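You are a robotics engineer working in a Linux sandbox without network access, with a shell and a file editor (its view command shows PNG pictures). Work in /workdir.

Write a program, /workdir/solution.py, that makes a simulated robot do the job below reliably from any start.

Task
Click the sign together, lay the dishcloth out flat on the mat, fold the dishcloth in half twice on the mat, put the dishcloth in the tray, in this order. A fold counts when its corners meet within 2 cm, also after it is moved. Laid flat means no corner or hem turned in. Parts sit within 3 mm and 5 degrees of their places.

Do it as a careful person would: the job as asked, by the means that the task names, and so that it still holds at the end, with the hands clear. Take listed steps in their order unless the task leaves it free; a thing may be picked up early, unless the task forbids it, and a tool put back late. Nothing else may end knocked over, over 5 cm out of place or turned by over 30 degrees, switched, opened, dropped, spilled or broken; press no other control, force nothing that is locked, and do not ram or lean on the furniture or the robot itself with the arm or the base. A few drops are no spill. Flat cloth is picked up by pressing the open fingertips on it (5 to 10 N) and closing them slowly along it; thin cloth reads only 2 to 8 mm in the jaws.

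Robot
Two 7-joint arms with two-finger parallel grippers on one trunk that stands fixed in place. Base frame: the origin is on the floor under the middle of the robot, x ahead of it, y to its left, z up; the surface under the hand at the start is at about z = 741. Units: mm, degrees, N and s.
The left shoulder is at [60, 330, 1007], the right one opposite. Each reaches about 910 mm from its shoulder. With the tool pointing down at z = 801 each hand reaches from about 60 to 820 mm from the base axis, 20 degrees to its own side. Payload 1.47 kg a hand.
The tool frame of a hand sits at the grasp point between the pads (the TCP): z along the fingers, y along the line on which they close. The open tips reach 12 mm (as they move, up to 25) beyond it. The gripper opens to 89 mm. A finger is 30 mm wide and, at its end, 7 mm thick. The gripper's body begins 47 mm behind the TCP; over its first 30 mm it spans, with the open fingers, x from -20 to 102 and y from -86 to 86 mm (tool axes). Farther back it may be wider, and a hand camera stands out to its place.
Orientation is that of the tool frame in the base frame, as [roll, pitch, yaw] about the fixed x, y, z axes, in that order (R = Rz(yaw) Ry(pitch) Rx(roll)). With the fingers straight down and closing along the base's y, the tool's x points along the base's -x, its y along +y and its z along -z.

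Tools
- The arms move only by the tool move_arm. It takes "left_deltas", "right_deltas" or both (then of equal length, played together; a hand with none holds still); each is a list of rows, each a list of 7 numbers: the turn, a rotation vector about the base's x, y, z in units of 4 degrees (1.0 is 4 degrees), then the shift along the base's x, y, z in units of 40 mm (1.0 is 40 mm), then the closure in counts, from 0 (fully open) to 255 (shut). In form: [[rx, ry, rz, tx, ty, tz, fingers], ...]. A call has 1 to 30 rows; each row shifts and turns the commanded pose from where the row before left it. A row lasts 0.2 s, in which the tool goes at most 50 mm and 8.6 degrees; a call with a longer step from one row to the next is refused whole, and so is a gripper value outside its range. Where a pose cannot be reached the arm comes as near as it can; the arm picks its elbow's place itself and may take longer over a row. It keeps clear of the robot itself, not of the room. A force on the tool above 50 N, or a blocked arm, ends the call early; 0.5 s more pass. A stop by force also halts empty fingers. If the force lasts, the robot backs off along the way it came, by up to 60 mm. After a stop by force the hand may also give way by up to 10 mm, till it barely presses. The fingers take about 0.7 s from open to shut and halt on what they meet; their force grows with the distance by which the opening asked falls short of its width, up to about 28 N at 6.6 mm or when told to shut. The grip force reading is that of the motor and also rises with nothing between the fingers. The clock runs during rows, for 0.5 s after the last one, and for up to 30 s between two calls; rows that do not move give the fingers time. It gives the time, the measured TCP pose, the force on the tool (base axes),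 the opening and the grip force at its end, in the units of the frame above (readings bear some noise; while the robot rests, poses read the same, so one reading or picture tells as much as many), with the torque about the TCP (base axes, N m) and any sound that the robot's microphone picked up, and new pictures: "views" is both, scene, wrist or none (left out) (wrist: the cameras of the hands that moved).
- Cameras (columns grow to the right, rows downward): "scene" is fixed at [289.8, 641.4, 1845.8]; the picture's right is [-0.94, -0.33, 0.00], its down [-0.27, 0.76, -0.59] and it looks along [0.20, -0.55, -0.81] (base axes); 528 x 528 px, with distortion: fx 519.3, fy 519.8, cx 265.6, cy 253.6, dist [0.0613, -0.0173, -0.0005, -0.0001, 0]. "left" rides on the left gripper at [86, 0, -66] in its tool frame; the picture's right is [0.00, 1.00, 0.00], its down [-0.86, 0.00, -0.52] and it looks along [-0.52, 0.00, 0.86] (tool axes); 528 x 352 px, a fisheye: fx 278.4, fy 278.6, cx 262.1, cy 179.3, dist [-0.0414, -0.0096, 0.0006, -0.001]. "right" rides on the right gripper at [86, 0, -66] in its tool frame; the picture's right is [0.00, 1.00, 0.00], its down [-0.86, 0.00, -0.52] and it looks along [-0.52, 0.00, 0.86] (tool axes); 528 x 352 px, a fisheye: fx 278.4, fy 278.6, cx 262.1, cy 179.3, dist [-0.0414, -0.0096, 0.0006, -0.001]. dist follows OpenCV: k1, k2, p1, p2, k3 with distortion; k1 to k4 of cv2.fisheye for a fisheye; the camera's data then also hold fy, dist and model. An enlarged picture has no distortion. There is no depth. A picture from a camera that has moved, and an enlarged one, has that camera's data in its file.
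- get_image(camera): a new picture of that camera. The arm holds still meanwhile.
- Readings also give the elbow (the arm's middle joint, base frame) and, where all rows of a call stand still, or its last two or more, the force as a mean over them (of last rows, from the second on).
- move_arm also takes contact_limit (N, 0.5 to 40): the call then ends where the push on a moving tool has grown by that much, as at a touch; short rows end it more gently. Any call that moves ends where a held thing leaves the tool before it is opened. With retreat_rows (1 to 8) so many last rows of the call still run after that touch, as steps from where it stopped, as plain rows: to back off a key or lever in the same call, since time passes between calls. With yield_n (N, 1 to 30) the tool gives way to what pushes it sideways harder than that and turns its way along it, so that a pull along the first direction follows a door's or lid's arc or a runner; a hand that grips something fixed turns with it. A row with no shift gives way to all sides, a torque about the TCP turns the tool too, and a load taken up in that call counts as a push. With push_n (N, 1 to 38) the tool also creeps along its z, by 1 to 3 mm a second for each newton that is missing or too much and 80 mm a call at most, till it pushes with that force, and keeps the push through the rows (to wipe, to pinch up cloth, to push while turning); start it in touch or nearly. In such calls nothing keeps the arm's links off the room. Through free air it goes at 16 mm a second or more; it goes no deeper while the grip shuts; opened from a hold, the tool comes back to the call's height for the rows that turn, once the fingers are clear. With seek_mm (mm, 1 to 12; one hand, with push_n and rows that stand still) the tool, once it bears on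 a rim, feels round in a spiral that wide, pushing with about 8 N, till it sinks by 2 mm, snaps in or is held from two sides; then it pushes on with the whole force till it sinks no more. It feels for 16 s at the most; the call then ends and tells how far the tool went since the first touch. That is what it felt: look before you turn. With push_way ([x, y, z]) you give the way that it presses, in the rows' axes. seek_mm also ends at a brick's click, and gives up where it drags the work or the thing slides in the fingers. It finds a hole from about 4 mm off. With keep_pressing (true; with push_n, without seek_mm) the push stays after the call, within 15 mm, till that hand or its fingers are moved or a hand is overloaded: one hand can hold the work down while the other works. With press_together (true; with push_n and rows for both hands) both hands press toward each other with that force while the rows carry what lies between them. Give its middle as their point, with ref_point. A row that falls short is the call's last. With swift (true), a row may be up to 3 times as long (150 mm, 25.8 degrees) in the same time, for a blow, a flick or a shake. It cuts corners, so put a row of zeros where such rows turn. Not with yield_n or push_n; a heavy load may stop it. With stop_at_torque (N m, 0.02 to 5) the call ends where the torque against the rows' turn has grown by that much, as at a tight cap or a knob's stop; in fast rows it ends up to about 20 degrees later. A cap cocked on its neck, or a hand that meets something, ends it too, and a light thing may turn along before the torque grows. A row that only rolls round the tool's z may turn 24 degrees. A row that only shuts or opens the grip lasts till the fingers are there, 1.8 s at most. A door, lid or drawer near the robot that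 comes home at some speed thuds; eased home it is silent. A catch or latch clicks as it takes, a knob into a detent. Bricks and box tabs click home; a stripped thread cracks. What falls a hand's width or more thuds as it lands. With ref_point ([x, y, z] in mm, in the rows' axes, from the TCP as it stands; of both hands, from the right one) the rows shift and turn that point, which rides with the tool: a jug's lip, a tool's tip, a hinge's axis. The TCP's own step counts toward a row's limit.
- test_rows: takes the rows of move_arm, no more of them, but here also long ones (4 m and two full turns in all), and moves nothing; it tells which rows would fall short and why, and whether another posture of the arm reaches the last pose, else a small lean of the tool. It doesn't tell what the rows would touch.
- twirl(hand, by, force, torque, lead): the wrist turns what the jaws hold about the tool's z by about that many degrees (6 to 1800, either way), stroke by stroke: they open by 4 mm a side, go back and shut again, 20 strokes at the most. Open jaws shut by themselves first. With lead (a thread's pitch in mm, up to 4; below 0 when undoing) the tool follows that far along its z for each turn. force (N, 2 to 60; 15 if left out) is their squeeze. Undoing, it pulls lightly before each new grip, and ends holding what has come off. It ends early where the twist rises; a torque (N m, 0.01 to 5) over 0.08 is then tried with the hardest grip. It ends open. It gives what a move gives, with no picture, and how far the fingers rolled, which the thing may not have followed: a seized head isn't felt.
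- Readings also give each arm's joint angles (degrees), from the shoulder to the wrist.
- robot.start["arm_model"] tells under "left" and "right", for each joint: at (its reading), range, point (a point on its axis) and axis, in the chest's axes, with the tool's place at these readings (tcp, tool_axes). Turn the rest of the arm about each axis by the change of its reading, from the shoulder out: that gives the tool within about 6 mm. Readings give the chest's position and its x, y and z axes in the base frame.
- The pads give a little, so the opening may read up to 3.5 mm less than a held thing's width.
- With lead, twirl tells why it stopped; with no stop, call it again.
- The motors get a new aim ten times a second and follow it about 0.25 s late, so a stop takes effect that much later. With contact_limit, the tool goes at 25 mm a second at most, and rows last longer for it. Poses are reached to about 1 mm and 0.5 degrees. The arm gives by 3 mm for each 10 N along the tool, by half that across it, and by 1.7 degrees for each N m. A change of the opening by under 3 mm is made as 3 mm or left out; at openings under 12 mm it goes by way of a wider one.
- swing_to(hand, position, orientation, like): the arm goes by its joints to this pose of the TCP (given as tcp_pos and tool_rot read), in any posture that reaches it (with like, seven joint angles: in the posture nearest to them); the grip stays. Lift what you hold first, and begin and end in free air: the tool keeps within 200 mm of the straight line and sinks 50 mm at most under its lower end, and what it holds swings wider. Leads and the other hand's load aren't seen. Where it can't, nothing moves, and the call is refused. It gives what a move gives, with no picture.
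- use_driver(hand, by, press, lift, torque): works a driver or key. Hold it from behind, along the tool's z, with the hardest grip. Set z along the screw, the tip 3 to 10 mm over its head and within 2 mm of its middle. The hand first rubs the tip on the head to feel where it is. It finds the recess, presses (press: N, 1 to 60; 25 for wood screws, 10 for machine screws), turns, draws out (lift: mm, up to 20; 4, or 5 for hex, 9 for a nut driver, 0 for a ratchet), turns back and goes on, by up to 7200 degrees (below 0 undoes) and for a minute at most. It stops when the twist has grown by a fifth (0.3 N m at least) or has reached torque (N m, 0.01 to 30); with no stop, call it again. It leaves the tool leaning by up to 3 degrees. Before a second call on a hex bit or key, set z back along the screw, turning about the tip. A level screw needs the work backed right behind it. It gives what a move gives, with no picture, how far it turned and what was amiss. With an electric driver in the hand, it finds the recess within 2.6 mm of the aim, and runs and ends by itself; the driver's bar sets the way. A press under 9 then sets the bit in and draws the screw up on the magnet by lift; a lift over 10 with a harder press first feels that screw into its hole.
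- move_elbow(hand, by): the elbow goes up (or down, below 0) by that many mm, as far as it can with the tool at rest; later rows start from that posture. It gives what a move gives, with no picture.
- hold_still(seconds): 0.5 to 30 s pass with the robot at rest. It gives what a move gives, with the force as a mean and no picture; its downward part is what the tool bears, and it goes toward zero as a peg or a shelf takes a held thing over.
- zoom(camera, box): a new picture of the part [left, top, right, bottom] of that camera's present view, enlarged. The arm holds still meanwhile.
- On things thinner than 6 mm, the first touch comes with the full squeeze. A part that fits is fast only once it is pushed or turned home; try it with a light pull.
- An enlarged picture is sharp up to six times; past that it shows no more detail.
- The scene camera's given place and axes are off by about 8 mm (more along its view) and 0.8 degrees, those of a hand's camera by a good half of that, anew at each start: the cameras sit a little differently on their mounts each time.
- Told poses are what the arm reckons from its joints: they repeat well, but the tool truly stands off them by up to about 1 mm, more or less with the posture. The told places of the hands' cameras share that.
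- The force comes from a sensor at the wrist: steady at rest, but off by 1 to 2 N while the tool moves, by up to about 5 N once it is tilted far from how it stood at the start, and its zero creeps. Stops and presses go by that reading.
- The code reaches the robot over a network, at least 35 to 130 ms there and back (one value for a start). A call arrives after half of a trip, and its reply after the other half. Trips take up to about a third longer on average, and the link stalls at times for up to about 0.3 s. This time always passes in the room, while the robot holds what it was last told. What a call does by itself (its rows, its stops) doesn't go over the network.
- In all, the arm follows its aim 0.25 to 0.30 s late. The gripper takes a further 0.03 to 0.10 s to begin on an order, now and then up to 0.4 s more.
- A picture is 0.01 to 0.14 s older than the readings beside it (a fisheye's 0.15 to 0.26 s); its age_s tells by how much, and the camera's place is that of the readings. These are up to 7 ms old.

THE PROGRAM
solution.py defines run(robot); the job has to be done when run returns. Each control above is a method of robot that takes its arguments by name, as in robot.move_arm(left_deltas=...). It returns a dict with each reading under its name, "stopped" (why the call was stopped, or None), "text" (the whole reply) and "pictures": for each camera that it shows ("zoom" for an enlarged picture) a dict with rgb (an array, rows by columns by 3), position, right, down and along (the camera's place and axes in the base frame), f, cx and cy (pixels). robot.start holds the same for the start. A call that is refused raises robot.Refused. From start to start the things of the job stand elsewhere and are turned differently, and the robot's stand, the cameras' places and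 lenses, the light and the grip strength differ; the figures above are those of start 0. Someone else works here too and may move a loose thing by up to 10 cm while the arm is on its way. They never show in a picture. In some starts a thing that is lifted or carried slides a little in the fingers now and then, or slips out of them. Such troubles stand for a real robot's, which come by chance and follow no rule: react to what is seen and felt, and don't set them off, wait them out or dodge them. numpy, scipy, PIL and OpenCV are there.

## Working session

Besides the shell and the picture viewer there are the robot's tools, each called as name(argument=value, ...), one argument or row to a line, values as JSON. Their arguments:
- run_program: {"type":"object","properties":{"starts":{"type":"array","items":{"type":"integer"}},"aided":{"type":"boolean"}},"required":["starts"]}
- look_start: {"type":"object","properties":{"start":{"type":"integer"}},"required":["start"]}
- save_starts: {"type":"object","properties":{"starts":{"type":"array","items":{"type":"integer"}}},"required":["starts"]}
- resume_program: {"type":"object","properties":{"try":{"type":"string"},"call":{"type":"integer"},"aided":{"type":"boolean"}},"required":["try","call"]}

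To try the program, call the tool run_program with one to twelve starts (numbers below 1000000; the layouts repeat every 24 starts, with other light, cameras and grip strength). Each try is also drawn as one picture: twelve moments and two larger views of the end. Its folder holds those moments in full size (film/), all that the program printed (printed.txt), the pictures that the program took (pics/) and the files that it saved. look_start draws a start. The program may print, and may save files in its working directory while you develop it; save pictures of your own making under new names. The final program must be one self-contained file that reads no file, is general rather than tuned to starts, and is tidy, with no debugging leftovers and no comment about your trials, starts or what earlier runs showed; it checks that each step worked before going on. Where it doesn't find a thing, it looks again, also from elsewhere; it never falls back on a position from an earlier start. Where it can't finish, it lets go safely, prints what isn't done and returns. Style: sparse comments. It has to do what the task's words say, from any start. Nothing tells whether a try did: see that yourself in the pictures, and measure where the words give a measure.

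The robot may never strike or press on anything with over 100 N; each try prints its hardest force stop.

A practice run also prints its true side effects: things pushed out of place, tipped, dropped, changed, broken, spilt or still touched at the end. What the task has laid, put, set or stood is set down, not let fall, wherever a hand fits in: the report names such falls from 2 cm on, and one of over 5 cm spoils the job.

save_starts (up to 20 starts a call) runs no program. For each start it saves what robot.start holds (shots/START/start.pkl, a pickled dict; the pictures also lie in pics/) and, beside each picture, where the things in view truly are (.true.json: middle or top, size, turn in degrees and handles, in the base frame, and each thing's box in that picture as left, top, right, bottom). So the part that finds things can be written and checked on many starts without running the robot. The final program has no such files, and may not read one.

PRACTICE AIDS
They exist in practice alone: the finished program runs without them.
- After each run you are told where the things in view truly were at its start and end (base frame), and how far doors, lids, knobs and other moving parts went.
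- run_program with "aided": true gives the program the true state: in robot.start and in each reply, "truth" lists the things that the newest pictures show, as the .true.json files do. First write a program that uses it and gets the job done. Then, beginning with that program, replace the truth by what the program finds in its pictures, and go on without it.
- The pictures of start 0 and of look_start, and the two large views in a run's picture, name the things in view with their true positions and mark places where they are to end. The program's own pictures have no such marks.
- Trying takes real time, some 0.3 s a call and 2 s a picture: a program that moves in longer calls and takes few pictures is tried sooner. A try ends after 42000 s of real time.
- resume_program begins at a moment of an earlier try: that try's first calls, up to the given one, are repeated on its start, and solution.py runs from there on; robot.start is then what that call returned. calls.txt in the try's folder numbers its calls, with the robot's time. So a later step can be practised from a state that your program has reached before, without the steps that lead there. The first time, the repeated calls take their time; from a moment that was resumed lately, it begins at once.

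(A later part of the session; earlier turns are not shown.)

run_program(
  starts=[72,73,74,75,76,77,78,79,80,82,83],
  aided=true,
)

```text
start 72: the program ran to its end; ended at 228 s after 121 calls; force stops 0; side effects: none; picture: runs/126_start72/film.png
truly, at the start (base frame, mm): card frame middle [678.0, -317.0, 769.0], turned -164.0 degrees; offer card middle [693.0, 149.0, 778.0], turned -87.0 degrees; header clip middle [689.0, 272.0, 755.0], turned 82.0 degrees; sign post middle [685.0, -209.0, 749.0], turned 176.0 degrees; sign post middle [670.0, -111.0, 749.0], turned 98.0 degrees; dishcloth middle [458.0, 253.0, 739.0], its own corners [[316.0, 462.0, 741.0], [273.0, 199.0, 674.0], [592.0, 52.0, 742.0], [691.0, 315.0, 741.0]], 100% lying open; mat top [490.0, -100.0, 741.0], turned -90.0 degrees; show tray top [545.0, -543.0, 744.0], turned -80.0 degrees
truly, at the end (base frame, mm): card frame middle [678.0, -317.0, 769.0], turned -164.0 degrees; offer card middle [693.0, 149.0, 778.0], turned -87.0 degrees; header clip middle [689.0, 272.0, 755.0], turned 82.0 degrees; sign post middle [685.0, -209.0, 749.0], turned 176.0 degrees; sign post middle [670.0, -111.0, 749.0], turned 98.0 degrees; dishcloth middle [552.0, -518.0, 751.0], its own corners [[600.0, -426.0, 775.0], [599.0, -421.0, 767.0], [603.0, -418.0, 767.0], [607.0, -423.0, 758.0]], 27% lying open; mat top [490.0, -100.0, 741.0], turned -90.0 degrees; show tray top [545.0, -543.0, 744.0], turned -80.0 degrees; tray middle [545.0, -543.0, 771.0], turned -80.0 degrees
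CFG fx=0
#62 strip m0.93 a0.99 yaw 90 B-T left,right [1,-6] [6,-9]
#69 scoop 8.5 7.1
#72 top [[1,-6,-1],[15,-224,139],[16,-218,130]]
#72 w 7.1
#74 down [[1,-6,-1],[9,-75,18],[13,-73,9]]
#88 quarter m0.97 a1.01 yaw 91 [[1,-6,-1],[7,-3,2],[16,5,14]] SPREAD 24
#120 tray m0.93 a0.98 yaw 100 [[-3,-6,-9],[4,-2,0],[4,-7,8]] SPREAD 19

start 73: the program ran to its end; ended at 250 s after 137 calls; force stops 0; side effects: none; picture: runs/126_start73/film.png
truly, at the start (base frame, mm): card frame middle [697.0, -111.0, 769.0], turned 155.0 degrees; offer card middle [720.0, 269.0, 778.0], turned -76.0 degrees; header clip middle [720.0, 394.0, 755.0], turned -136.0 degrees; sign post middle [685.0, 221.0, 750.0], turned -93.0 degrees; sign post middle [765.0, 160.0, 749.0], turned -97.0 degrees; dishcloth middle [477.0, 346.0, 741.0], its own corners [[274.0, 496.0, 736.0], [271.0, 214.0, 738.0], [672.0, 204.0, 741.0], [676.0, 479.0, 741.0]], 100% lying open; mat top [490.0, 0.0, 741.0], turned -90.0 degrees; show tray top [533.0, -393.0, 744.0], turned -91.0 degrees; card block middle [718.0, 269.0, 750.0], turned -76.0 degrees; tray middle [533.0, -393.0, 771.0], turned -91.0 degrees; sign foot middle [715.0, 100.0, 752.0], turned -90.0 degrees
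truly, at the end (base frame, mm): card frame middle [697.0, -111.0, 769.0], turned 155.0 degrees; offer card middle [720.0, 269.0, 778.0], turned -75.0 degrees; header clip middle [720.0, 394.0, 755.0], turned -136.0 degrees; sign post middle [636.0, 332.0, 749.0], turned -81.0 degrees; sign post middle [765.0, 160.0, 749.0], turned -97.0 degrees; dishcloth middle [500.0, -373.0, 750.0], its own corners [[551.0, -281.0, 772.0], [551.0, -280.0, 769.0], [555.0, -277.0, 770.0], [559.0, -281.0, 762.0]], 26% lying open; mat top [490.0, 0.0, 741.0], turned -90.0 degrees; show tray top [533.0, -393.0, 744.0], turned -91.0 degrees; tray middle [533.0, -393.0, 771.0], turned -91.0 degrees
CFG fx=0,fy=30
#75 strip m0.95 a0.99 yaw 90 B-T left,right [-1,-6] [4,-7]
#87 scoop 6.5 5.9
#90 top [[0,-7,-1],[12,-223,133],[12,-218,129]]
#90 w 5.9
#92 down [[-1,-6,-1],[6,-69,12],[9,-68,9]]
#104 quarter m0.95 a1.00 yaw 92 [[-1,-7,-1],[5,2,1],[9,1,12]] SPREAD 18
#136 tray m0.90 a0.95 yaw 98 [[-3,-5,-8],[4,-2,-1],[5,-3,2]] SPREAD 13

start 74: the program ran to its end; ended at 230 s after 122 calls; force stops 0; side effects: none; picture: runs/126_start74/film.png
truly, at the start (base frame, mm): card frame middle [746.0, -218.0, 768.0], turned 42.0 degrees; offer card middle [724.0, 163.0, 778.0], turned -62.0 degrees; header clip middle [749.0, 254.0, 755.0], turned -138.0 degrees; sign post middle [667.0, -189.0, 749.0], turned -68.0 degrees; dishcloth middle [449.0, 237.0, 739.0], its own corners [[273.0, 397.0, 711.0], [276.0, 119.0, 690.0], [634.0, 90.0, 742.0], [655.0, 361.0, 741.0]], 95% lying open; mat top [490.0, -100.0, 741.0], turned -90.0 degrees; show tray top [610.0, -449.0, 744.0], turned -94.0 degrees; card block middle [723.0, 162.0, 750.0], turned -62.0 degrees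; sign foot middle [715.0, 0.0, 752.0], turned -90.0 degrees
truly, at the end (base frame, mm): card frame middle [746.0, -218.0, 768.0], turned 42.0 degrees; offer card middle [724.0, 163.0, 778.0], turned -62.0 degrees; header clip middle [749.0, 254.0, 755.0], turned -138.0 degrees; sign post middle [615.0, 198.0, 749.0], turned 124.0 degrees; sign post middle [667.0, -189.0, 749.0], turned -68.0 degrees; dishcloth middle [586.0, -428.0, 751.0], its own corners [[635.0, -344.0, 777.0], [629.0, -335.0, 774.0], [634.0, -333.0, 775.0], [637.0, -334.0, 770.0]], 26% lying open; mat top [490.0, -100.0, 741.0], turned -90.0 degrees; show tray top [610.0, -449.0, 744.0], turned -94.0 degrees; tray middle [610.0, -449.0, 771.0], turned -94.0 degrees
CFG fx=0,fy=75
#63 strip m0.93 a0.97 yaw 90 B-T left,right [-2,-5] [6,-8]
#74 scoop 6.9 5.5
#77 top [[-1,-5,-1],[4,-215,137],[6,-205,126]]
#77 w 5.5
#79 down [[-1,-6,-1],[-4,-62,22],[4,-63,11]]
#91 quarter m0.92 a0.96 yaw 92 [[-1,-6,-1],[3,0,2],[5,-5,18]] SPREAD 20
#121 tray m0.90 a0.95 yaw 102 [[-3,-2,-5],[5,-1,-1],[1,-11,2]] SPREAD 12

start 75: the program ran to its end; ended at 231 s after 122 calls; force stops 0; side effects: none; picture: runs/126_start75/film.png
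truly, at the start (base frame, mm): card frame middle [620.0, -316.0, 769.0], turned -156.0 degrees; offer card middle [679.0, 106.0, 778.0], turned -88.0 degrees; header clip middle [637.0, 122.0, 755.0], turned -90.0 degrees; sign post middle [657.0, -143.0, 749.0], turned 165.0 degrees; sign post middle [663.0, -226.0, 749.0], turned -94.0 degrees; dishcloth middle [408.0, 213.0, 740.0], its own corners [[218.0, 345.0, 702.0], [217.0, 64.0, 725.0], [614.0, 87.0, 741.0], [593.0, 368.0, 741.0]], 100% lying open; mat top [440.0, -150.0, 741.0], turned -90.0 degrees; show tray top [544.0, -545.0, 744.0], turned -101.0 degrees; card block middle [677.0, 106.0, 750.0], turned -88.0 degrees; sign foot middle [665.0, -50.0, 752.0], turned -90.0 degrees; leaflet middle [838.0, -18.0, 873.0], turned -98.0 degrees
truly, at the end (base frame, mm): card frame middle [620.0, -316.0, 769.0], turned -156.0 degrees; offer card middle [679.0, 106.0, 778.0], turned -88.0 degrees; header clip middle [637.0, 122.0, 755.0], turned -90.0 degrees; sign post middle [657.0, -143.0, 749.0], turned 165.0 degrees; sign post middle [663.0, -226.0, 749.0], turned -94.0 degrees; dishcloth middle [514.0, -515.0, 751.0], its own corners [[562.0, -429.0, 788.0], [568.0, -431.0, 778.0], [573.0, -430.0, 777.0], [574.0, -432.0, 771.0]], 26% lying open; mat top [440.0, -150.0, 741.0], turned -90.0 degrees; show tray top [544.0, -545.0, 744.0], turned -101.0 degrees; tray middle [544.0, -545.0, 771.0], turned -101.0 degrees
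CFG fy=45
#64 strip m0.92 a0.98 yaw 88 B-T left,right [-1,-4] [5,-6]
#73 scoop 7.6 5.9
#76 top [[-1,-4,-1],[14,-226,144],[17,-223,133]]
#76 w 5.9
#78 down [[-1,-4,-1],[4,-71,17],[8,-72,8]]
#91 quarter m0.95 a1.00 yaw 92 [[-1,-4,-1],[7,0,2],[15,10,9]] SPREAD 23
#121 tray m0.89 a0.92 yaw 96 [[-1,-2,-6],[5,0,1],[11,2,11]] SPREAD 21

start 76: the program ran to its end; ended at 262 s after 144 calls; force stops 0; side effects: none; picture: runs/126_start76/film.png
truly, at the start (base frame, mm): card frame middle [619.0, -209.0, 769.0], turned 18.0 degrees; offer card middle [644.0, 78.0, 778.0], turned -92.0 degrees; header clip middle [706.0, 148.0, 755.0], turned 96.0 degrees; sign post middle [659.0, -328.0, 749.0], turned 115.0 degrees; sign post middle [742.0, -320.0, 749.0], turned -153.0 degrees; dishcloth middle [402.0, 270.0, 739.0], its own corners [[249.0, 472.0, 741.0], [223.0, 204.0, 671.0], [547.0, 77.0, 742.0], [631.0, 345.0, 741.0]], 100% lying open; mat top [440.0, -150.0, 741.0], turned -90.0 degrees; show tray top [490.0, -585.0, 744.0], turned -92.0 degrees
truly, at the end (base frame, mm): card frame middle [619.0, -209.0, 769.0], turned 18.0 degrees; offer card middle [644.0, 78.0, 778.0], turned -92.0 degrees; header clip middle [706.0, 148.0, 755.0], turned 96.0 degrees; sign post middle [659.0, -328.0, 749.0], turned 115.0 degrees; sign post middle [742.0, -320.0, 749.0], turned -153.0 degrees; dishcloth middle [456.0, -558.0, 751.0], its own corners [[527.0, -474.0, 769.0], [528.0, -478.0, 760.0], [523.0, -471.0, 770.0], [526.0, -472.0, 765.0]], 26% lying open; mat top [440.0, -150.0, 741.0], turned -90.0 degrees; show tray top [490.0, -585.0, 744.0], turned -92.0 degrees; tray middle [490.0, -585.0, 771.0], turned -92.0 degrees
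CFG fx=30
#85 strip m0.93 a0.98 yaw 90 B-T left,right [-1,0] [5,-7]
#92 scoop 7.6 6.9
#95 top [[-1,-1,-2],[9,-225,137],[12,-222,129]]
#95 w 6.9
#97 down [[-1,0,-2],[4,-70,12],[7,-70,5]]
#112 quarter m0.94 a0.99 yaw 92 [[-1,-1,-2],[4,1,1],[11,10,8]] SPREAD 19
#143 tray m0.88 a0.92 yaw 88 [[-3,-1,-5],[-5,-7,-10],[-4,-3,-1]] SPREAD 13

start 77: the program ran to its end; ended at 221 s after 122 calls; force stops 0; side effects: none; picture: runs/126_start77/film.png
truly, at the start (base frame, mm): card frame middle [683.0, -55.0, 768.0], turned -178.0 degrees; offer card middle [697.0, 162.0, 778.0], turned -103.0 degrees; header clip middle [634.0, 251.0, 755.0], turned 95.0 degrees; sign post middle [738.0, -223.0, 749.0], turned 125.0 degrees; sign post middle [677.0, -166.0, 749.0], turned -86.0 degrees; dishcloth middle [400.0, 307.0, 739.0], its own corners [[221.0, 406.0, 675.0], [227.0, 132.0, 738.0], [622.0, 213.0, 741.0], [561.0, 488.0, 741.0]], 100% lying open; mat top [440.0, -50.0, 741.0], turned -90.0 degrees; show tray top [524.0, -487.0, 744.0], turned -81.0 degrees; sign foot middle [665.0, 50.0, 752.0], turned -90.0 degrees; card block middle [696.0, 162.0, 750.0], turned -103.0 degrees; tray middle [524.0, -487.0, 771.0], turned -81.0 degrees
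truly, at the end (base frame, mm): card frame middle [683.0, -55.0, 768.0], turned -178.0 degrees; offer card middle [697.0, 162.0, 778.0], turned -103.0 degrees; header clip middle [634.0, 251.0, 755.0], turned 95.0 degrees; sign post middle [738.0, -223.0, 749.0], turned 125.0 degrees; sign post middle [677.0, -166.0, 749.0], turned -86.0 degrees; dishcloth middle [530.0, -459.0, 751.0], its own corners [[577.0, -364.0, 773.0], [570.0, -363.0, 775.0], [573.0, -360.0, 776.0], [575.0, -361.0, 771.0]], 26% lying open; mat top [440.0, -50.0, 741.0], turned -90.0 degrees; show tray top [524.0, -487.0, 744.0], turned -81.0 degrees; tray middle [524.0, -487.0, 771.0], turned -81.0 degrees
CFG fx=30
#59 strip m0.94 a0.99 yaw 88 B-T left,right [0,-5] [3,-7]
#73 scoop 8.2 6.1
#76 top [[-1,-6,-1],[14,-226,134],[17,-224,125]]
#76 w 6.1
#78 down [[0,-5,-1],[3,-68,20],[4,-70,11]]
#90 quarter m0.95 a0.98 yaw 90 [[0,-5,-1],[3,2,1],[7,0,11]] SPREAD 15
#121 tray m0.90 a0.95 yaw 102 [[-2,-1,-5],[4,-2,-1],[-3,-5,-3]] SPREAD 7

start 78: the program ran to its end; ended at 225 s after 120 calls; force stops 0; side effects: none; picture: runs/126_start78/film.png
truly, at the start (base frame, mm): card frame middle [730.0, -184.0, 768.0], turned 11.0 degrees; offer card middle [705.0, 273.0, 778.0], turned -88.0 degrees; header clip middle [632.0, 271.0, 755.0], turned 58.0 degrees; sign post middle [732.0, 163.0, 749.0], turned -108.0 degrees; sign post middle [698.0, 32.0, 749.0], turned -12.0 degrees; dishcloth middle [421.0, 375.0, 740.0], its own corners [[241.0, 553.0, 741.0], [213.0, 275.0, 709.0], [593.0, 205.0, 742.0], [638.0, 483.0, 741.0]], 100% lying open; mat top [440.0, 50.0, 741.0], turned -90.0 degrees; show tray top [475.0, -394.0, 744.0], turned -90.0 degrees; tray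 middle [475.0, -394.0, 771.0], turned -90.0 degrees; sign foot middle [665.0, 150.0, 752.0], turned -90.0 degrees; card block middle [703.0, 273.0, 750.0], turned -88.0 degrees
truly, at the end (base frame, mm): card frame middle [730.0, -184.0, 768.0], turned 11.0 degrees; offer card middle [705.0, 273.0, 778.0], turned -88.0 degrees; header clip middle [632.0, 271.0, 755.0], turned 58.0 degrees; sign post middle [732.0, 163.0, 749.0], turned -108.0 degrees; sign post middle [698.0, 32.0, 749.0], turned -12.0 degrees; dishcloth middle [445.0, -377.0, 750.0], its own corners [[516.0, -288.0, 756.0], [497.0, -279.0, 768.0], [504.0, -280.0, 765.0], [508.0, -284.0, 758.0]], 26% lying open; mat top [440.0, 50.0, 741.0], turned -90.0 degrees; show tray top [475.0, -394.0, 744.0], turned -90.0 degrees; tray middle [475.0, -394.0, 771.0], turned -90.0 degrees
CFG fx=30
#62 strip m0.95 a1.00 yaw 88 B-T left,right [-1,-6] [5,-7]
#73 scoop 6.4 5.6
#76 top [[-1,-5,-1],[17,-223,142],[23,-221,131]]
#76 w 5.6
#78 down [[-2,-6,-1],[2,-59,14],[9,-65,6]]
#90 quarter m0.95 a0.99 yaw 90 [[-2,-6,-1],[8,7,1],[11,7,12]] SPREAD 23
#119 tray m0.92 a0.97 yaw 92 [[-4,-4,-7],[7,1,3],[-12,-9,-9]] SPREAD 24

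start 79: the program ran to its end; ended at 237 s after 125 calls; force stops 0; side effects: none; picture: runs/126_start79/film.png
truly, at the start (base frame, mm): card frame middle [712.0, -244.0, 768.0], turned 175.0 degrees; offer card middle [581.0, 219.0, 778.0], turned -60.0 degrees; header clip middle [592.0, 334.0, 755.0], turned -137.0 degrees; sign post middle [651.0, -147.0, 749.0], turned -98.0 degrees; sign post middle [597.0, -94.0, 749.0], turned 95.0 degrees; dishcloth middle [361.0, 337.0, 739.0], its own corners [[212.0, 542.0, 741.0], [173.0, 276.0, 679.0], [502.0, 141.0, 742.0], [592.0, 407.0, 741.0]], 100% lying open; mat top [390.0, -50.0, 741.0], turned -90.0 degrees; show tray top [499.0, -434.0, 744.0], turned -95.0 degrees; card block middle [579.0, 218.0, 750.0], turned -60.0 degrees; sign foot middle [615.0, 50.0, 752.0], turned -90.0 degrees; leaflet middle [812.0, 90.0, 873.0], turned -90.0 degrees
truly, at the end (base frame, mm): card frame middle [712.0, -244.0, 768.0], turned 175.0 degrees; offer card middle [581.0, 219.0, 778.0], turned -60.0 degrees; header clip middle [586.0, 336.0, 755.0], turned -144.0 degrees; sign post middle [651.0, -147.0, 749.0], turned -98.0 degrees; sign post middle [597.0, -94.0, 749.0], turned 95.0 degrees; dishcloth middle [466.0, -414.0, 750.0], its own corners [[520.0, -322.0, 769.0], [514.0, -319.0, 773.0], [517.0, -320.0, 770.0], [520.0, -322.0, 765.0]], 26% lying open; mat top [390.0, -50.0, 741.0], turned -90.0 degrees; show tray top [499.0, -434.0, 744.0], turned -95.0 degrees; tray middle [499.0, -434.0, 771.0], turned -95.0 degrees
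CFG fy=45
#63 strip m0.92 a0.97 yaw 90 B-T left,right [1,-2] [4,-6]
#76 scoop 6.3 6.0
#79 top [[0,-2,-1],[12,-217,133],[11,-212,129]]
#79 w 6.0
#81 down [[0,-3,-1],[3,-65,12],[7,-64,10]]
#93 quarter m0.91 a0.97 yaw 92 [[1,-2,-1],[5,7,0],[12,8,13]] SPREAD 20
#124 tray m0.89 a0.94 yaw 100 [[-3,-2,-5],[3,2,3],[-3,-2,-1]] SPREAD 10

start 80: the program ran to its end; ended at 264 s after 144 calls; force stops 0; side effects: none; picture: runs/126_start80/film.png
truly, at the start (base frame, mm): card frame middle [684.0, -127.0, 768.0], turned -114.0 degrees; offer card middle [679.0, 257.0, 778.0], turned -88.0 degrees; header clip middle [702.0, 403.0, 755.0], turned 6.0 degrees; sign post middle [610.0, 261.0, 749.0], turned -27.0 degrees; sign post middle [803.0, -183.0, 749.0], turned 130.0 degrees; dishcloth middle [409.0, 314.0, 740.0], its own corners [[273.0, 526.0, 741.0], [222.0, 265.0, 677.0], [545.0, 121.0, 742.0], [633.0, 347.0, 741.0]], 97% lying open; mat top [440.0, 0.0, 741.0], turned -90.0 degrees; show tray top [522.0, -421.0, 744.0], turned -87.0 degrees; card block middle [677.0, 256.0, 750.0], turned -88.0 degrees; sign foot middle [665.0, 100.0, 752.0], turned -90.0 degrees; tray middle [522.0, -421.0, 771.0], turned -87.0 degrees
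truly, at the end (base frame, mm): card frame middle [684.0, -127.0, 768.0], turned -114.0 degrees; offer card middle [679.0, 257.0, 778.0], turned -88.0 degrees; header clip middle [702.0, 403.0, 755.0], turned 6.0 degrees; sign post middle [610.0, 261.0, 749.0], turned -27.0 degrees; sign post middle [803.0, -183.0, 749.0], turned 130.0 degrees; dishcloth middle [487.0, -400.0, 751.0], its own corners [[541.0, -309.0, 769.0], [539.0, -308.0, 769.0], [544.0, -306.0, 769.0], [545.0, -306.0, 765.0]], 25% lying open; mat top [440.0, 0.0, 741.0], turned -90.0 degrees; show tray top [522.0, -421.0, 744.0], turned -87.0 degrees; tray middle [522.0, -421.0, 771.0], turned -87.0 degrees
CFG fx=30
#84 strip m0.93 a0.99 yaw 90 B-T left,right [2,-5] [4,-6]
#95 scoop 7.2 6.4
#98 top [[2,-5,-2],[11,-219,133],[14,-215,125]]
#98 w 6.4
#100 down [[2,-5,-2],[2,-63,11],[6,-64,5]]
#112 quarter m0.94 a0.98 yaw 92 [[2,-4,-2],[5,7,4],[10,5,12]] SPREAD 18
#143 tray m0.89 a0.93 yaw 96 [[-1,0,-4],[5,-1,0],[3,-3,0]] SPREAD 7

start 82: the program ran to its end; ended at 220 s after 120 calls; force stops 0; side effects: none; picture: runs/126_start82/film.png
truly, at the start (base frame, mm): card frame middle [700.0, -240.0, 768.0], turned -79.0 degrees; offer card middle [743.0, 162.0, 778.0], turned -100.0 degrees; header clip middle [721.0, 269.0, 755.0], turned -3.0 degrees; sign post middle [676.0, -98.0, 750.0], turned -20.0 degrees; sign post middle [767.0, -70.0, 749.0], turned 109.0 degrees; dishcloth middle [461.0, 312.0, 740.0], its own corners [[267.0, 431.0, 698.0], [274.0, 153.0, 736.0], [673.0, 198.0, 741.0], [637.0, 477.0, 741.0]], 100% lying open; mat top [490.0, -50.0, 741.0], turned -90.0 degrees; show tray top [592.0, -472.0, 744.0], turned -91.0 degrees; sign foot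 middle [715.0, 50.0, 752.0], turned -90.0 degrees
truly, at the end (base frame, mm): card frame middle [700.0, -240.0, 768.0], turned -79.0 degrees; offer card middle [743.0, 162.0, 778.0], turned -100.0 degrees; header clip middle [721.0, 269.0, 755.0], turned -3.0 degrees; sign post middle [676.0, -98.0, 750.0], turned -20.0 degrees; sign post middle [767.0, -70.0, 749.0], turned 109.0 degrees; dishcloth middle [559.0, -446.0, 751.0], its own corners [[623.0, -359.0, 770.0], [611.0, -353.0, 786.0], [611.0, -356.0, 771.0], [613.0, -359.0, 765.0]], 26% lying open; mat top [490.0, -50.0, 741.0], turned -90.0 degrees; show tray top [592.0, -472.0, 744.0], turned -91.0 degrees; tray middle [592.0, -472.0, 771.0], turned -91.0 degrees
CFG fx=0
#60 strip m0.95 a1.00 yaw 88 B-T left,right [0,-4] [4,-6]
#71 scoop 11.1 10.8
#74 top [[0,-4,-1],[23,-234,131],[40,-221,105]]
#74 w 10.8
#76 down [[0,-4,-2],[9,-76,21],[28,-77,3]]
#88 quarter m0.95 a0.97 yaw 90 [[0,-4,-2],[2,14,-1],[10,10,15]] SPREAD 24
#119 tray m0.90 a0.96 yaw 96 [[-2,-3,-6],[0,3,15],[-12,-4,-1]] SPREAD 22

start 83: the program ran to its end; ended at 233 s after 124 calls; force stops 0; side effects: none; picture: runs/126_start83/film.png
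truly, at the start (base frame, mm): card frame middle [715.0, -44.0, 768.0], turned 104.0 degrees; offer card middle [625.0, 317.0, 778.0], turned -119.0 degrees; header clip middle [758.0, 407.0, 755.0], turned -20.0 degrees; sign post middle [694.0, -169.0, 749.0], turned -71.0 degrees; sign post middle [615.0, 53.0, 750.0], turned -17.0 degrees; dishcloth middle [400.0, 460.0, 739.0], its own corners [[233.0, 651.0, 740.0], [225.0, 379.0, 673.0], [556.0, 276.0, 742.0], [623.0, 549.0, 741.0]], 99% lying open; mat top [440.0, 50.0, 741.0], turned -90.0 degrees; show tray top [565.0, -367.0, 744.0], turned -94.0 degrees; card block middle [623.0, 318.0, 750.0], turned -119.0 degrees; tray middle [565.0, -367.0, 771.0], turned -94.0 degrees; sign foot middle [665.0, 150.0, 752.0], turned -90.0 degrees
truly, at the end (base frame, mm): card frame middle [715.0, -44.0, 768.0], turned 104.0 degrees; offer card middle [625.0, 317.0, 778.0], turned -119.0 degrees; header clip middle [758.0, 407.0, 755.0], turned -20.0 degrees; sign post middle [694.0, -169.0, 749.0], turned -71.0 degrees; sign post middle [615.0, 53.0, 750.0], turned -17.0 degrees; dishcloth middle [539.0, -341.0, 751.0], its own corners [[610.0, -266.0, 773.0], [597.0, -250.0, 783.0], [597.0, -255.0, 767.0], [600.0, -258.0, 761.0]], 26% lying open; mat top [440.0, 50.0, 741.0], turned -90.0 degrees; show tray top [565.0, -367.0, 744.0], turned -94.0 degrees; tray middle [565.0, -367.0, 771.0], turned -94.0 degrees; stock carton middle [870.0, -470.0, 795.0], turned -90.0 degrees
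CFG fx=30
#62 strip m0.92 a0.98 yaw 90 B-T left,right [-1,-1] [3,-6]
#76 scoop 6.8 5.3
#79 top [[0,-1,-2],[10,-199,144],[10,-193,135]]
#79 w 5.3
#81 down [[0,0,-2],[7,-48,18],[9,-41,12]]
#93 quarter m0.94 a0.98 yaw 92 [[0,-1,-2],[4,21,-2],[9,13,16]] SPREAD 25
#123 tray m0.89 a0.95 yaw 92 [[-3,-3,-6],[0,5,16],[-13,-12,6]] SPREAD 24
```

```bash
cd /workdir; cat pk.sh; ls runs/126_start72/pics | tr '\n' ' '; rm -f tmp/a.png; ./pk.sh 4 1600 "-3:-2" "*_zoom.png" runs/126_start{72,73,74,75,76,77,78,79,80,82,83}
```

```text
#!/bin/bash
# pk.sh cols glob... : last matching picture(s) of each run
cd /workdir; rm -f tmp/a.png; python3 - "$@" <<'P'
import sys,glob,cv2,numpy as np
exec(open('tmp/lib.py').read().split('def save')[1].split('def closeups')[0].join(['def save','']))
cols,W,sl,pat=int(sys.argv[1]),int(sys.argv[2]),sys.argv[3],sys.argv[4]; ims=[]
for d in sys.argv[5:]:
    for f in eval('sorted(glob.glob(d+"/pics/"+pat))[%s]'%sl):
        im=np.uint8(255*(cv2.imread(f)[...,::-1]/255)**.8).copy(); cv2.putText(im,d.split('start')[-1]+' '+f.split('/')[-1][:-4],(5,22),0,.7,(255,0,255),2); ims.append(im)
save('a.png',ims,cols,W)
P
000_left.json 000_left.png 000_right.json 000_right.png 000_scene.json 000_scene.png 006_left.json 006_left.png 013_right.json 013_right.png 014_scene.json 014_scene.png 033_left.json 033_left.png 041_right.json 041_right.png 042_scene.json 042_scene.png 071_left.json 071_left.png 079_right.json 079_right.png 080_scene.json 080_scene.png 089_scene.json 089_scene.png 091_scene.json 091_scene.png 093_scene.json 093_scene.png 101_left.json 101_left.png 108_right.json 108_right.png 109_scene.json 109_scene.png 110_zoom.json 110_zoom.png 124_scene.json 124_scene.png 126_scene.json 126_scene.png 128_scene.json 128_scene.png 129_zoom.json 129_zoom.png 131_scene.json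 131_scene.png 140_right.json 140_right.png 143_right.json 143_right.png 144_scene.json 144_scene.png 145_zoom.json 145_zoom.png 
```

View /workdir/tmp/a.png

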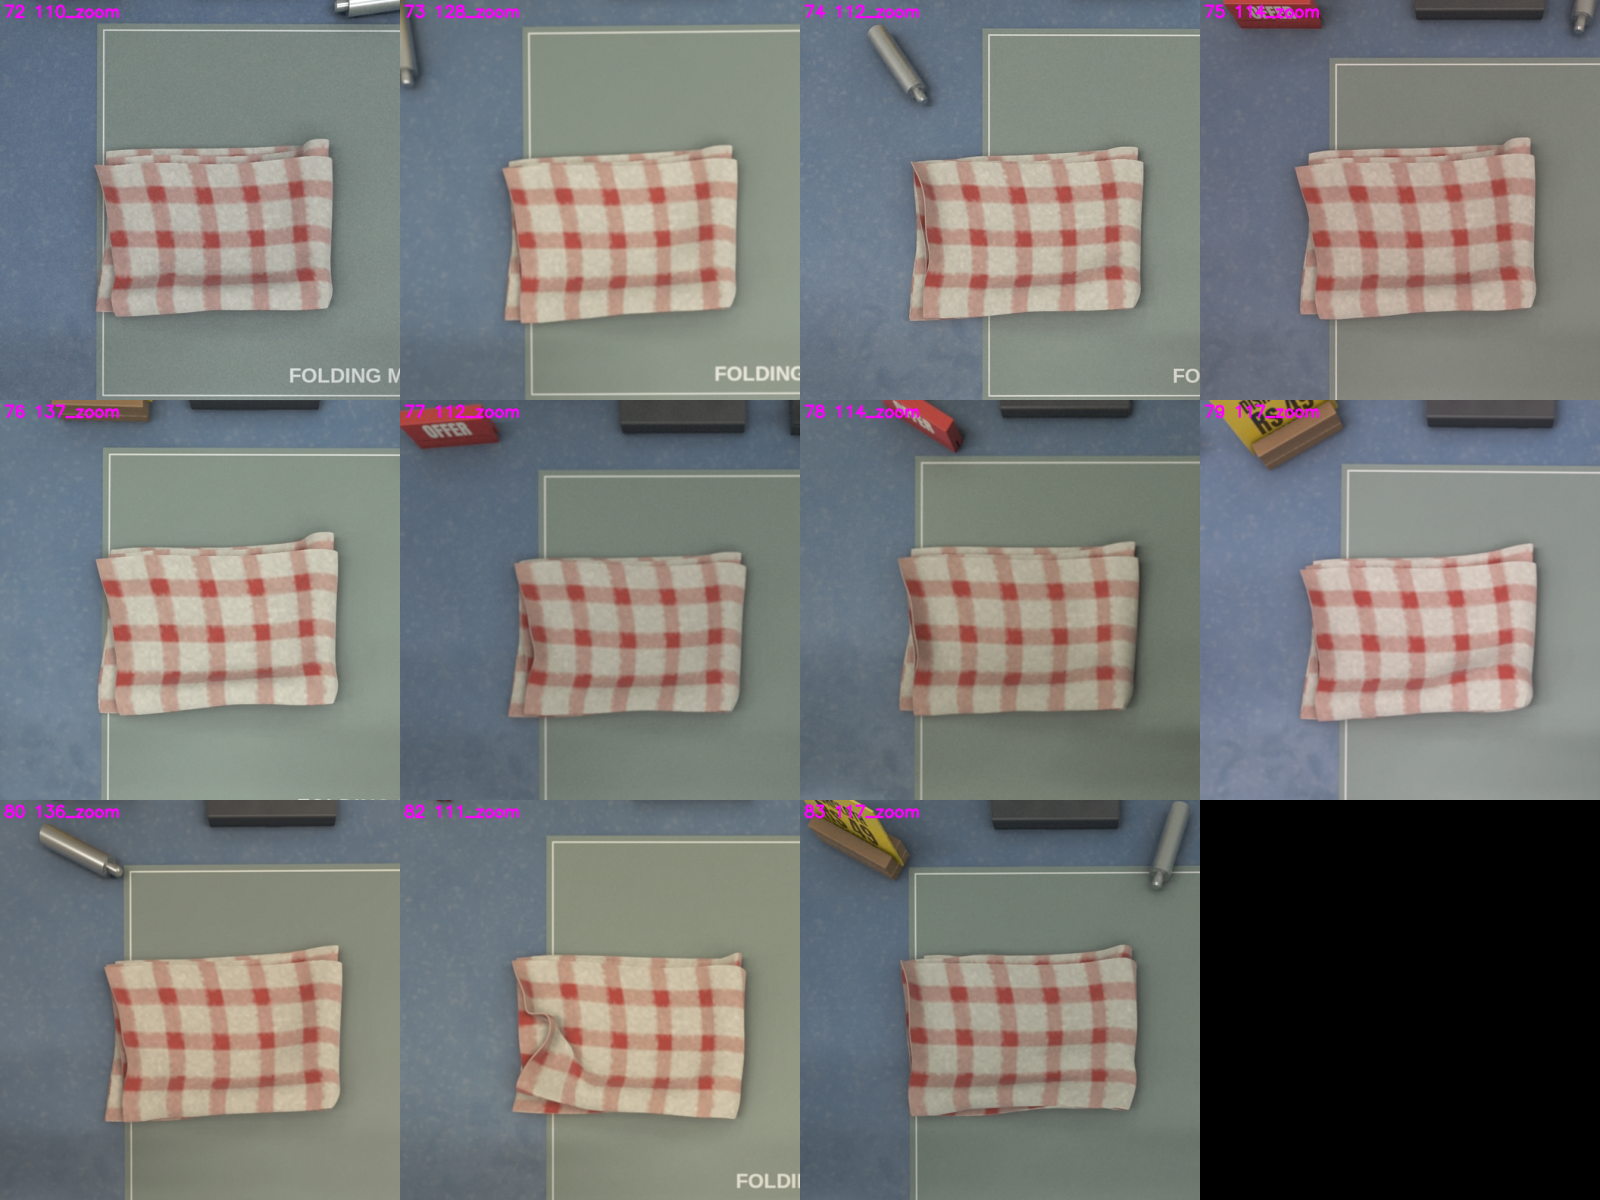

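```bash
cd /workdir; ./pk.sh 4 1600 "-1:" "*_zoom.png" runs/126_start{72,73,74,75,76,77,78,79,80,82,83}
```

```text
(no output)
```

View /workdir/tmp/a.png

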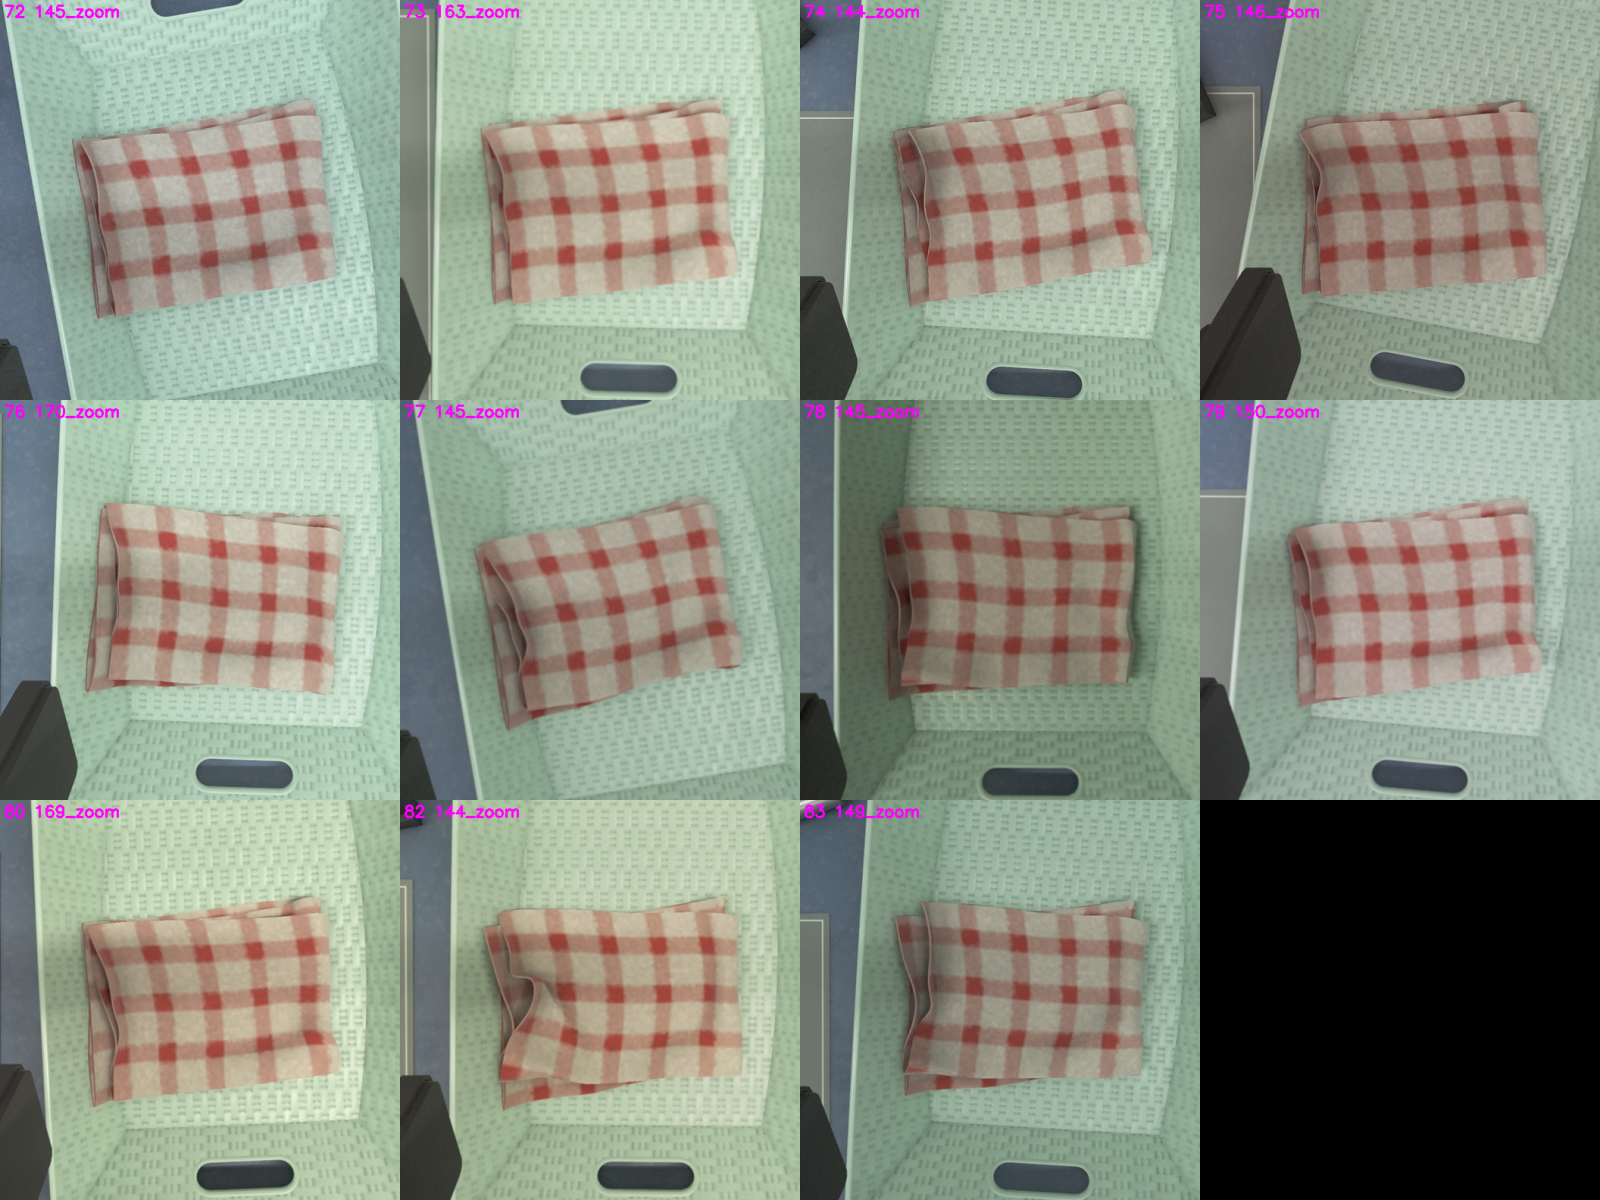

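```bash
cd /workdir; for s in 83 82 80 76; do echo == $s; grep -vE "^#[0-9]+ (level|slide|square)" runs/126_start$s/log.txt | cut -c1-170 | tail -n 24; done
```

```text
== 83
#48 held [2.5, 2.5]
#62 strip [[84,218,1],[83,219,2],[76,-180,3],[73,-186,2]]
#62 strip m0.92 a0.98 yaw 90 B-T left,right [-1,-1] [3,-6]
#70 lever -19.3 aim 4.7 roll 1.55 [ 450.6 -105.3  764.6] [-2.2  1.5 11.7] 52.7
#71 lever -1.8 aim 4.7 roll 2.38 [ 450.7 -105.9  764.5] [-0.9  0.  11. ] 52.7
#72 lever -2.9 aim 4.7 roll 2.61 [ 450.7 -106.3  764.4] [-1.1 -0.2 12.1] 52.7
#73 lever -2.3 aim 4.7 roll 2.87 [ 450.7 -106.3  764.4] [-1.2 -0.3 11.6] 52.7
#74 lever 0.1 aim 4.7 roll 3.11 [ 450.8 -107.3  764.3] [-1.6 -1.3 12.2] 53.3
#76 scoop 6.8 5.3
#79 top [[0,-1,-2],[10,-199,144],[10,-193,135]]
#79 w 5.3
#81 down [[0,0,-2],[7,-48,18],[9,-41,12]]
#93 quarter [[86,213,1],[86,214,3],[81,235,1],[76,227,19]]
#93 quarter m0.94 a0.98 yaw 92 [[0,-1,-2],[4,21,-2],[9,13,16]] SPREAD 25
#94 way 12.6 [-0.03  0.21 -0.98]
#99 lever 20.4 aim 3.6 roll 5.09 [464.4  92.3 767.4] [-3.7 -3.9 10.5] 38.8
#100 lever 13.7 aim 3.6 roll 4.51 [464.3  92.4 767.2] [-2.9 -3.  11.2] 38.4
#101 lever 6.5 aim 3.6 roll 4.17 [464.4  92.7 767.1] [-2.7 -3.1 10. ] 38.4
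#103 scoop 11.5 10.8
#106 a 31.0
#108 b 33.0 10.8
#111 c 24.0
#123 tray [[160,-310,20],[157,-307,26],[157,-302,42],[170,-318,32]]
#123 tray m0.89 a0.95 yaw 92 [[-3,-3,-6],[0,5,16],[-13,-12,6]] SPREAD 24
== 82
#45 pinch [2.4, 2.4]
#47 held [2.4, 2.4]
#60 strip [[54,218,1],[54,222,2],[47,-179,3],[43,-185,2]]
#60 strip m0.95 a1.00 yaw 88 B-T left,right [0,-4] [4,-6]
#67 lever -15.3 aim 4.7 roll 1.55 [ 469.6 -204.8  764.3] [-2.8  2.4 11.5] 52.8
#68 lever -8.2 aim 4.7 roll 2.24 [ 469.6 -205.2  764.3] [-2.2  1.3 10.9] 52.8
#69 lever 1.4 aim 4.7 roll 2.68 [ 469.5 -205.8  764.1] [-2.1  1.1 11.4] 53.1
#71 scoop 11.1 10.8
#74 top [[0,-4,-1],[23,-234,131],[40,-221,105]]
#74 w 10.8
#76 down [[0,-4,-2],[9,-76,21],[28,-77,3]]
#88 quarter [[57,236,0],[57,240,2],[55,254,1],[47,250,17]]
#88 quarter m0.95 a0.97 yaw 90 [[0,-4,-2],[2,14,-1],[10,10,15]] SPREAD 24
#89 way 12.3 [-0.04  0.2  -0.98]
#94 lever 13.9 aim 3.6 roll 5.09 [478.6  17.  766.9] [-2.5 -2.4  9.6] 38.4
#95 lever 16.0 aim 3.6 roll 4.74 [478.6  17.1 766.8] [-3.1 -2.7 11. ] 38.4
#96 lever 14.3 aim 3.6 roll 4.31 [478.7  17.2 766.8] [-3.2 -2.9 11.3] 38.4
#97 lever 5.8 aim 3.6 roll 3.95 [478.6  17.4 766.6] [-2.9 -2.9 10.6] 38.7
#99 scoop 12.0 11.1
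#102 a 22.0
#104 b 21.0 11.1
#107 c 21.0
#119 tray [[123,-311,24],[121,-308,30],[121,-305,45],[133,-311,29]]
#119 tray m0.90 a0.96 yaw 96 [[-2,-3,-6],[0,3,15],[-12,-4,-1]] SPREAD 22
== 80
#69 pinch [2.4, 2.4]
#71 held [2.4, 2.4]
#84 strip [[79,217,1],[81,222,3],[79,-178,3],[75,-184,2]]
#84 strip m0.93 a0.99 yaw 90 B-T left,right [2,-5] [4,-6]
#91 lever -12.3 aim 4.7 roll 1.55 [ 453.2 -155.4  765. ] [-2.5  2.8 11.9] 52.8
#92 lever -4.7 aim 4.7 roll 2.14 [ 453.2 -155.7  765. ] [-1.3  1.2 11.2] 52.8
#93 lever 3.6 aim 4.7 roll 2.46 [ 453.1 -156.   764.9] [-1.   0.4 10.7] 52.8
#95 scoop 7.2 6.4
#98 top [[2,-5,-2],[11,-219,133],[14,-215,125]]
#98 w 6.4
#100 down [[2,-5,-2],[2,-63,11],[6,-64,5]]
#112 quarter [[78,230,1],[80,234,3],[75,241,7],[70,239,15]]
#112 quarter m0.94 a0.98 yaw 92 [[2,-4,-2],[5,7,4],[10,5,12]] SPREAD 18
#113 way 12.5 [-0.02  0.21 -0.98]
#118 lever 16.4 aim 3.6 roll 5.09 [462.4  53.6 767.1] [-2.6 -2.9 10.8] 38.4
#119 lever 11.7 aim 3.6 roll 4.65 [462.4  53.7 767. ] [-2.4 -2.7 10.3] 38.4
#120 lever 8.6 aim 3.6 roll 4.38 [462.4  53.8 767. ] [-2.7 -2.7 10.6] 38.4
#121 lever 7.6 aim 3.6 roll 4.20 [462.4  53.8 767. ] [-2.8 -2.8 10.5] 38.4
#123 scoop 4.4 4.0
#126 a 16.0
#128 b 13.0 4.0
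#131 c 7.0
#143 tray [[105,-308,24],[104,-308,28],[99,-310,28],[101,-311,28]]
#143 tray m0.89 a0.93 yaw 96 [[-1,0,-4],[5,-1,0],[3,-3,0]] SPREAD 7
== 76
#55 open m0.91 a0.96 yaw 90 at [4,10] warp 3 err 6
#55 flat
#69 pinch [2.3, 2.3]
#71 held [2.3, 2.3]
#85 strip [[79,224,1],[78,224,3],[81,-172,3],[76,-179,2]]
#85 strip m0.93 a0.98 yaw 90 B-T left,right [-1,0] [5,-7]
#90 lever 5.4 aim 4.7 roll 1.55 [ 450.9 -301.1  764.1] [-4.4  0.6 11.8] 52.8
#92 scoop 7.6 6.9
#95 top [[-1,-1,-2],[9,-225,137],[12,-222,129]]
#95 w 6.9
#97 down [[-1,0,-2],[4,-70,12],[7,-70,5]]
#112 quarter [[79,219,1],[78,220,3],[74,221,4],[67,230,11]]
#112 quarter m0.94 a0.99 yaw 92 [[-1,-1,-2],[4,1,1],[11,10,8]] SPREAD 19
#113 way 13.1 [-0.    0.21 -0.98]
#118 lever 11.7 aim 3.6 roll 5.09 [ 456.7 -109.2  767. ] [-3.5 -2.1 10.3] 38.9
#119 lever 12.3 aim 3.6 roll 4.81 [ 456.8 -108.9  767. ] [-3.4 -1.9 10.1] 38.9
#120 lever 10.2 aim 3.6 roll 4.51 [ 456.8 -109.   766.9] [-4.2 -2.4 12. ] 38.9
#121 lever 6.3 aim 3.6 roll 4.29 [ 456.9 -108.7  766.9] [-3.6 -1.5 10.2] 38.9
#123 scoop 7.3 4.3
#126 a 13.0
#128 b 11.0 4.3
#131 c 12.0
#143 tray [[88,-324,24],[85,-323,29],[90,-330,19],[89,-326,28]]
#143 tray m0.88 a0.92 yaw 88 [[-3,-1,-5],[-5,-7,-10],[-4,-3,-1]] SPREAD 13
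```

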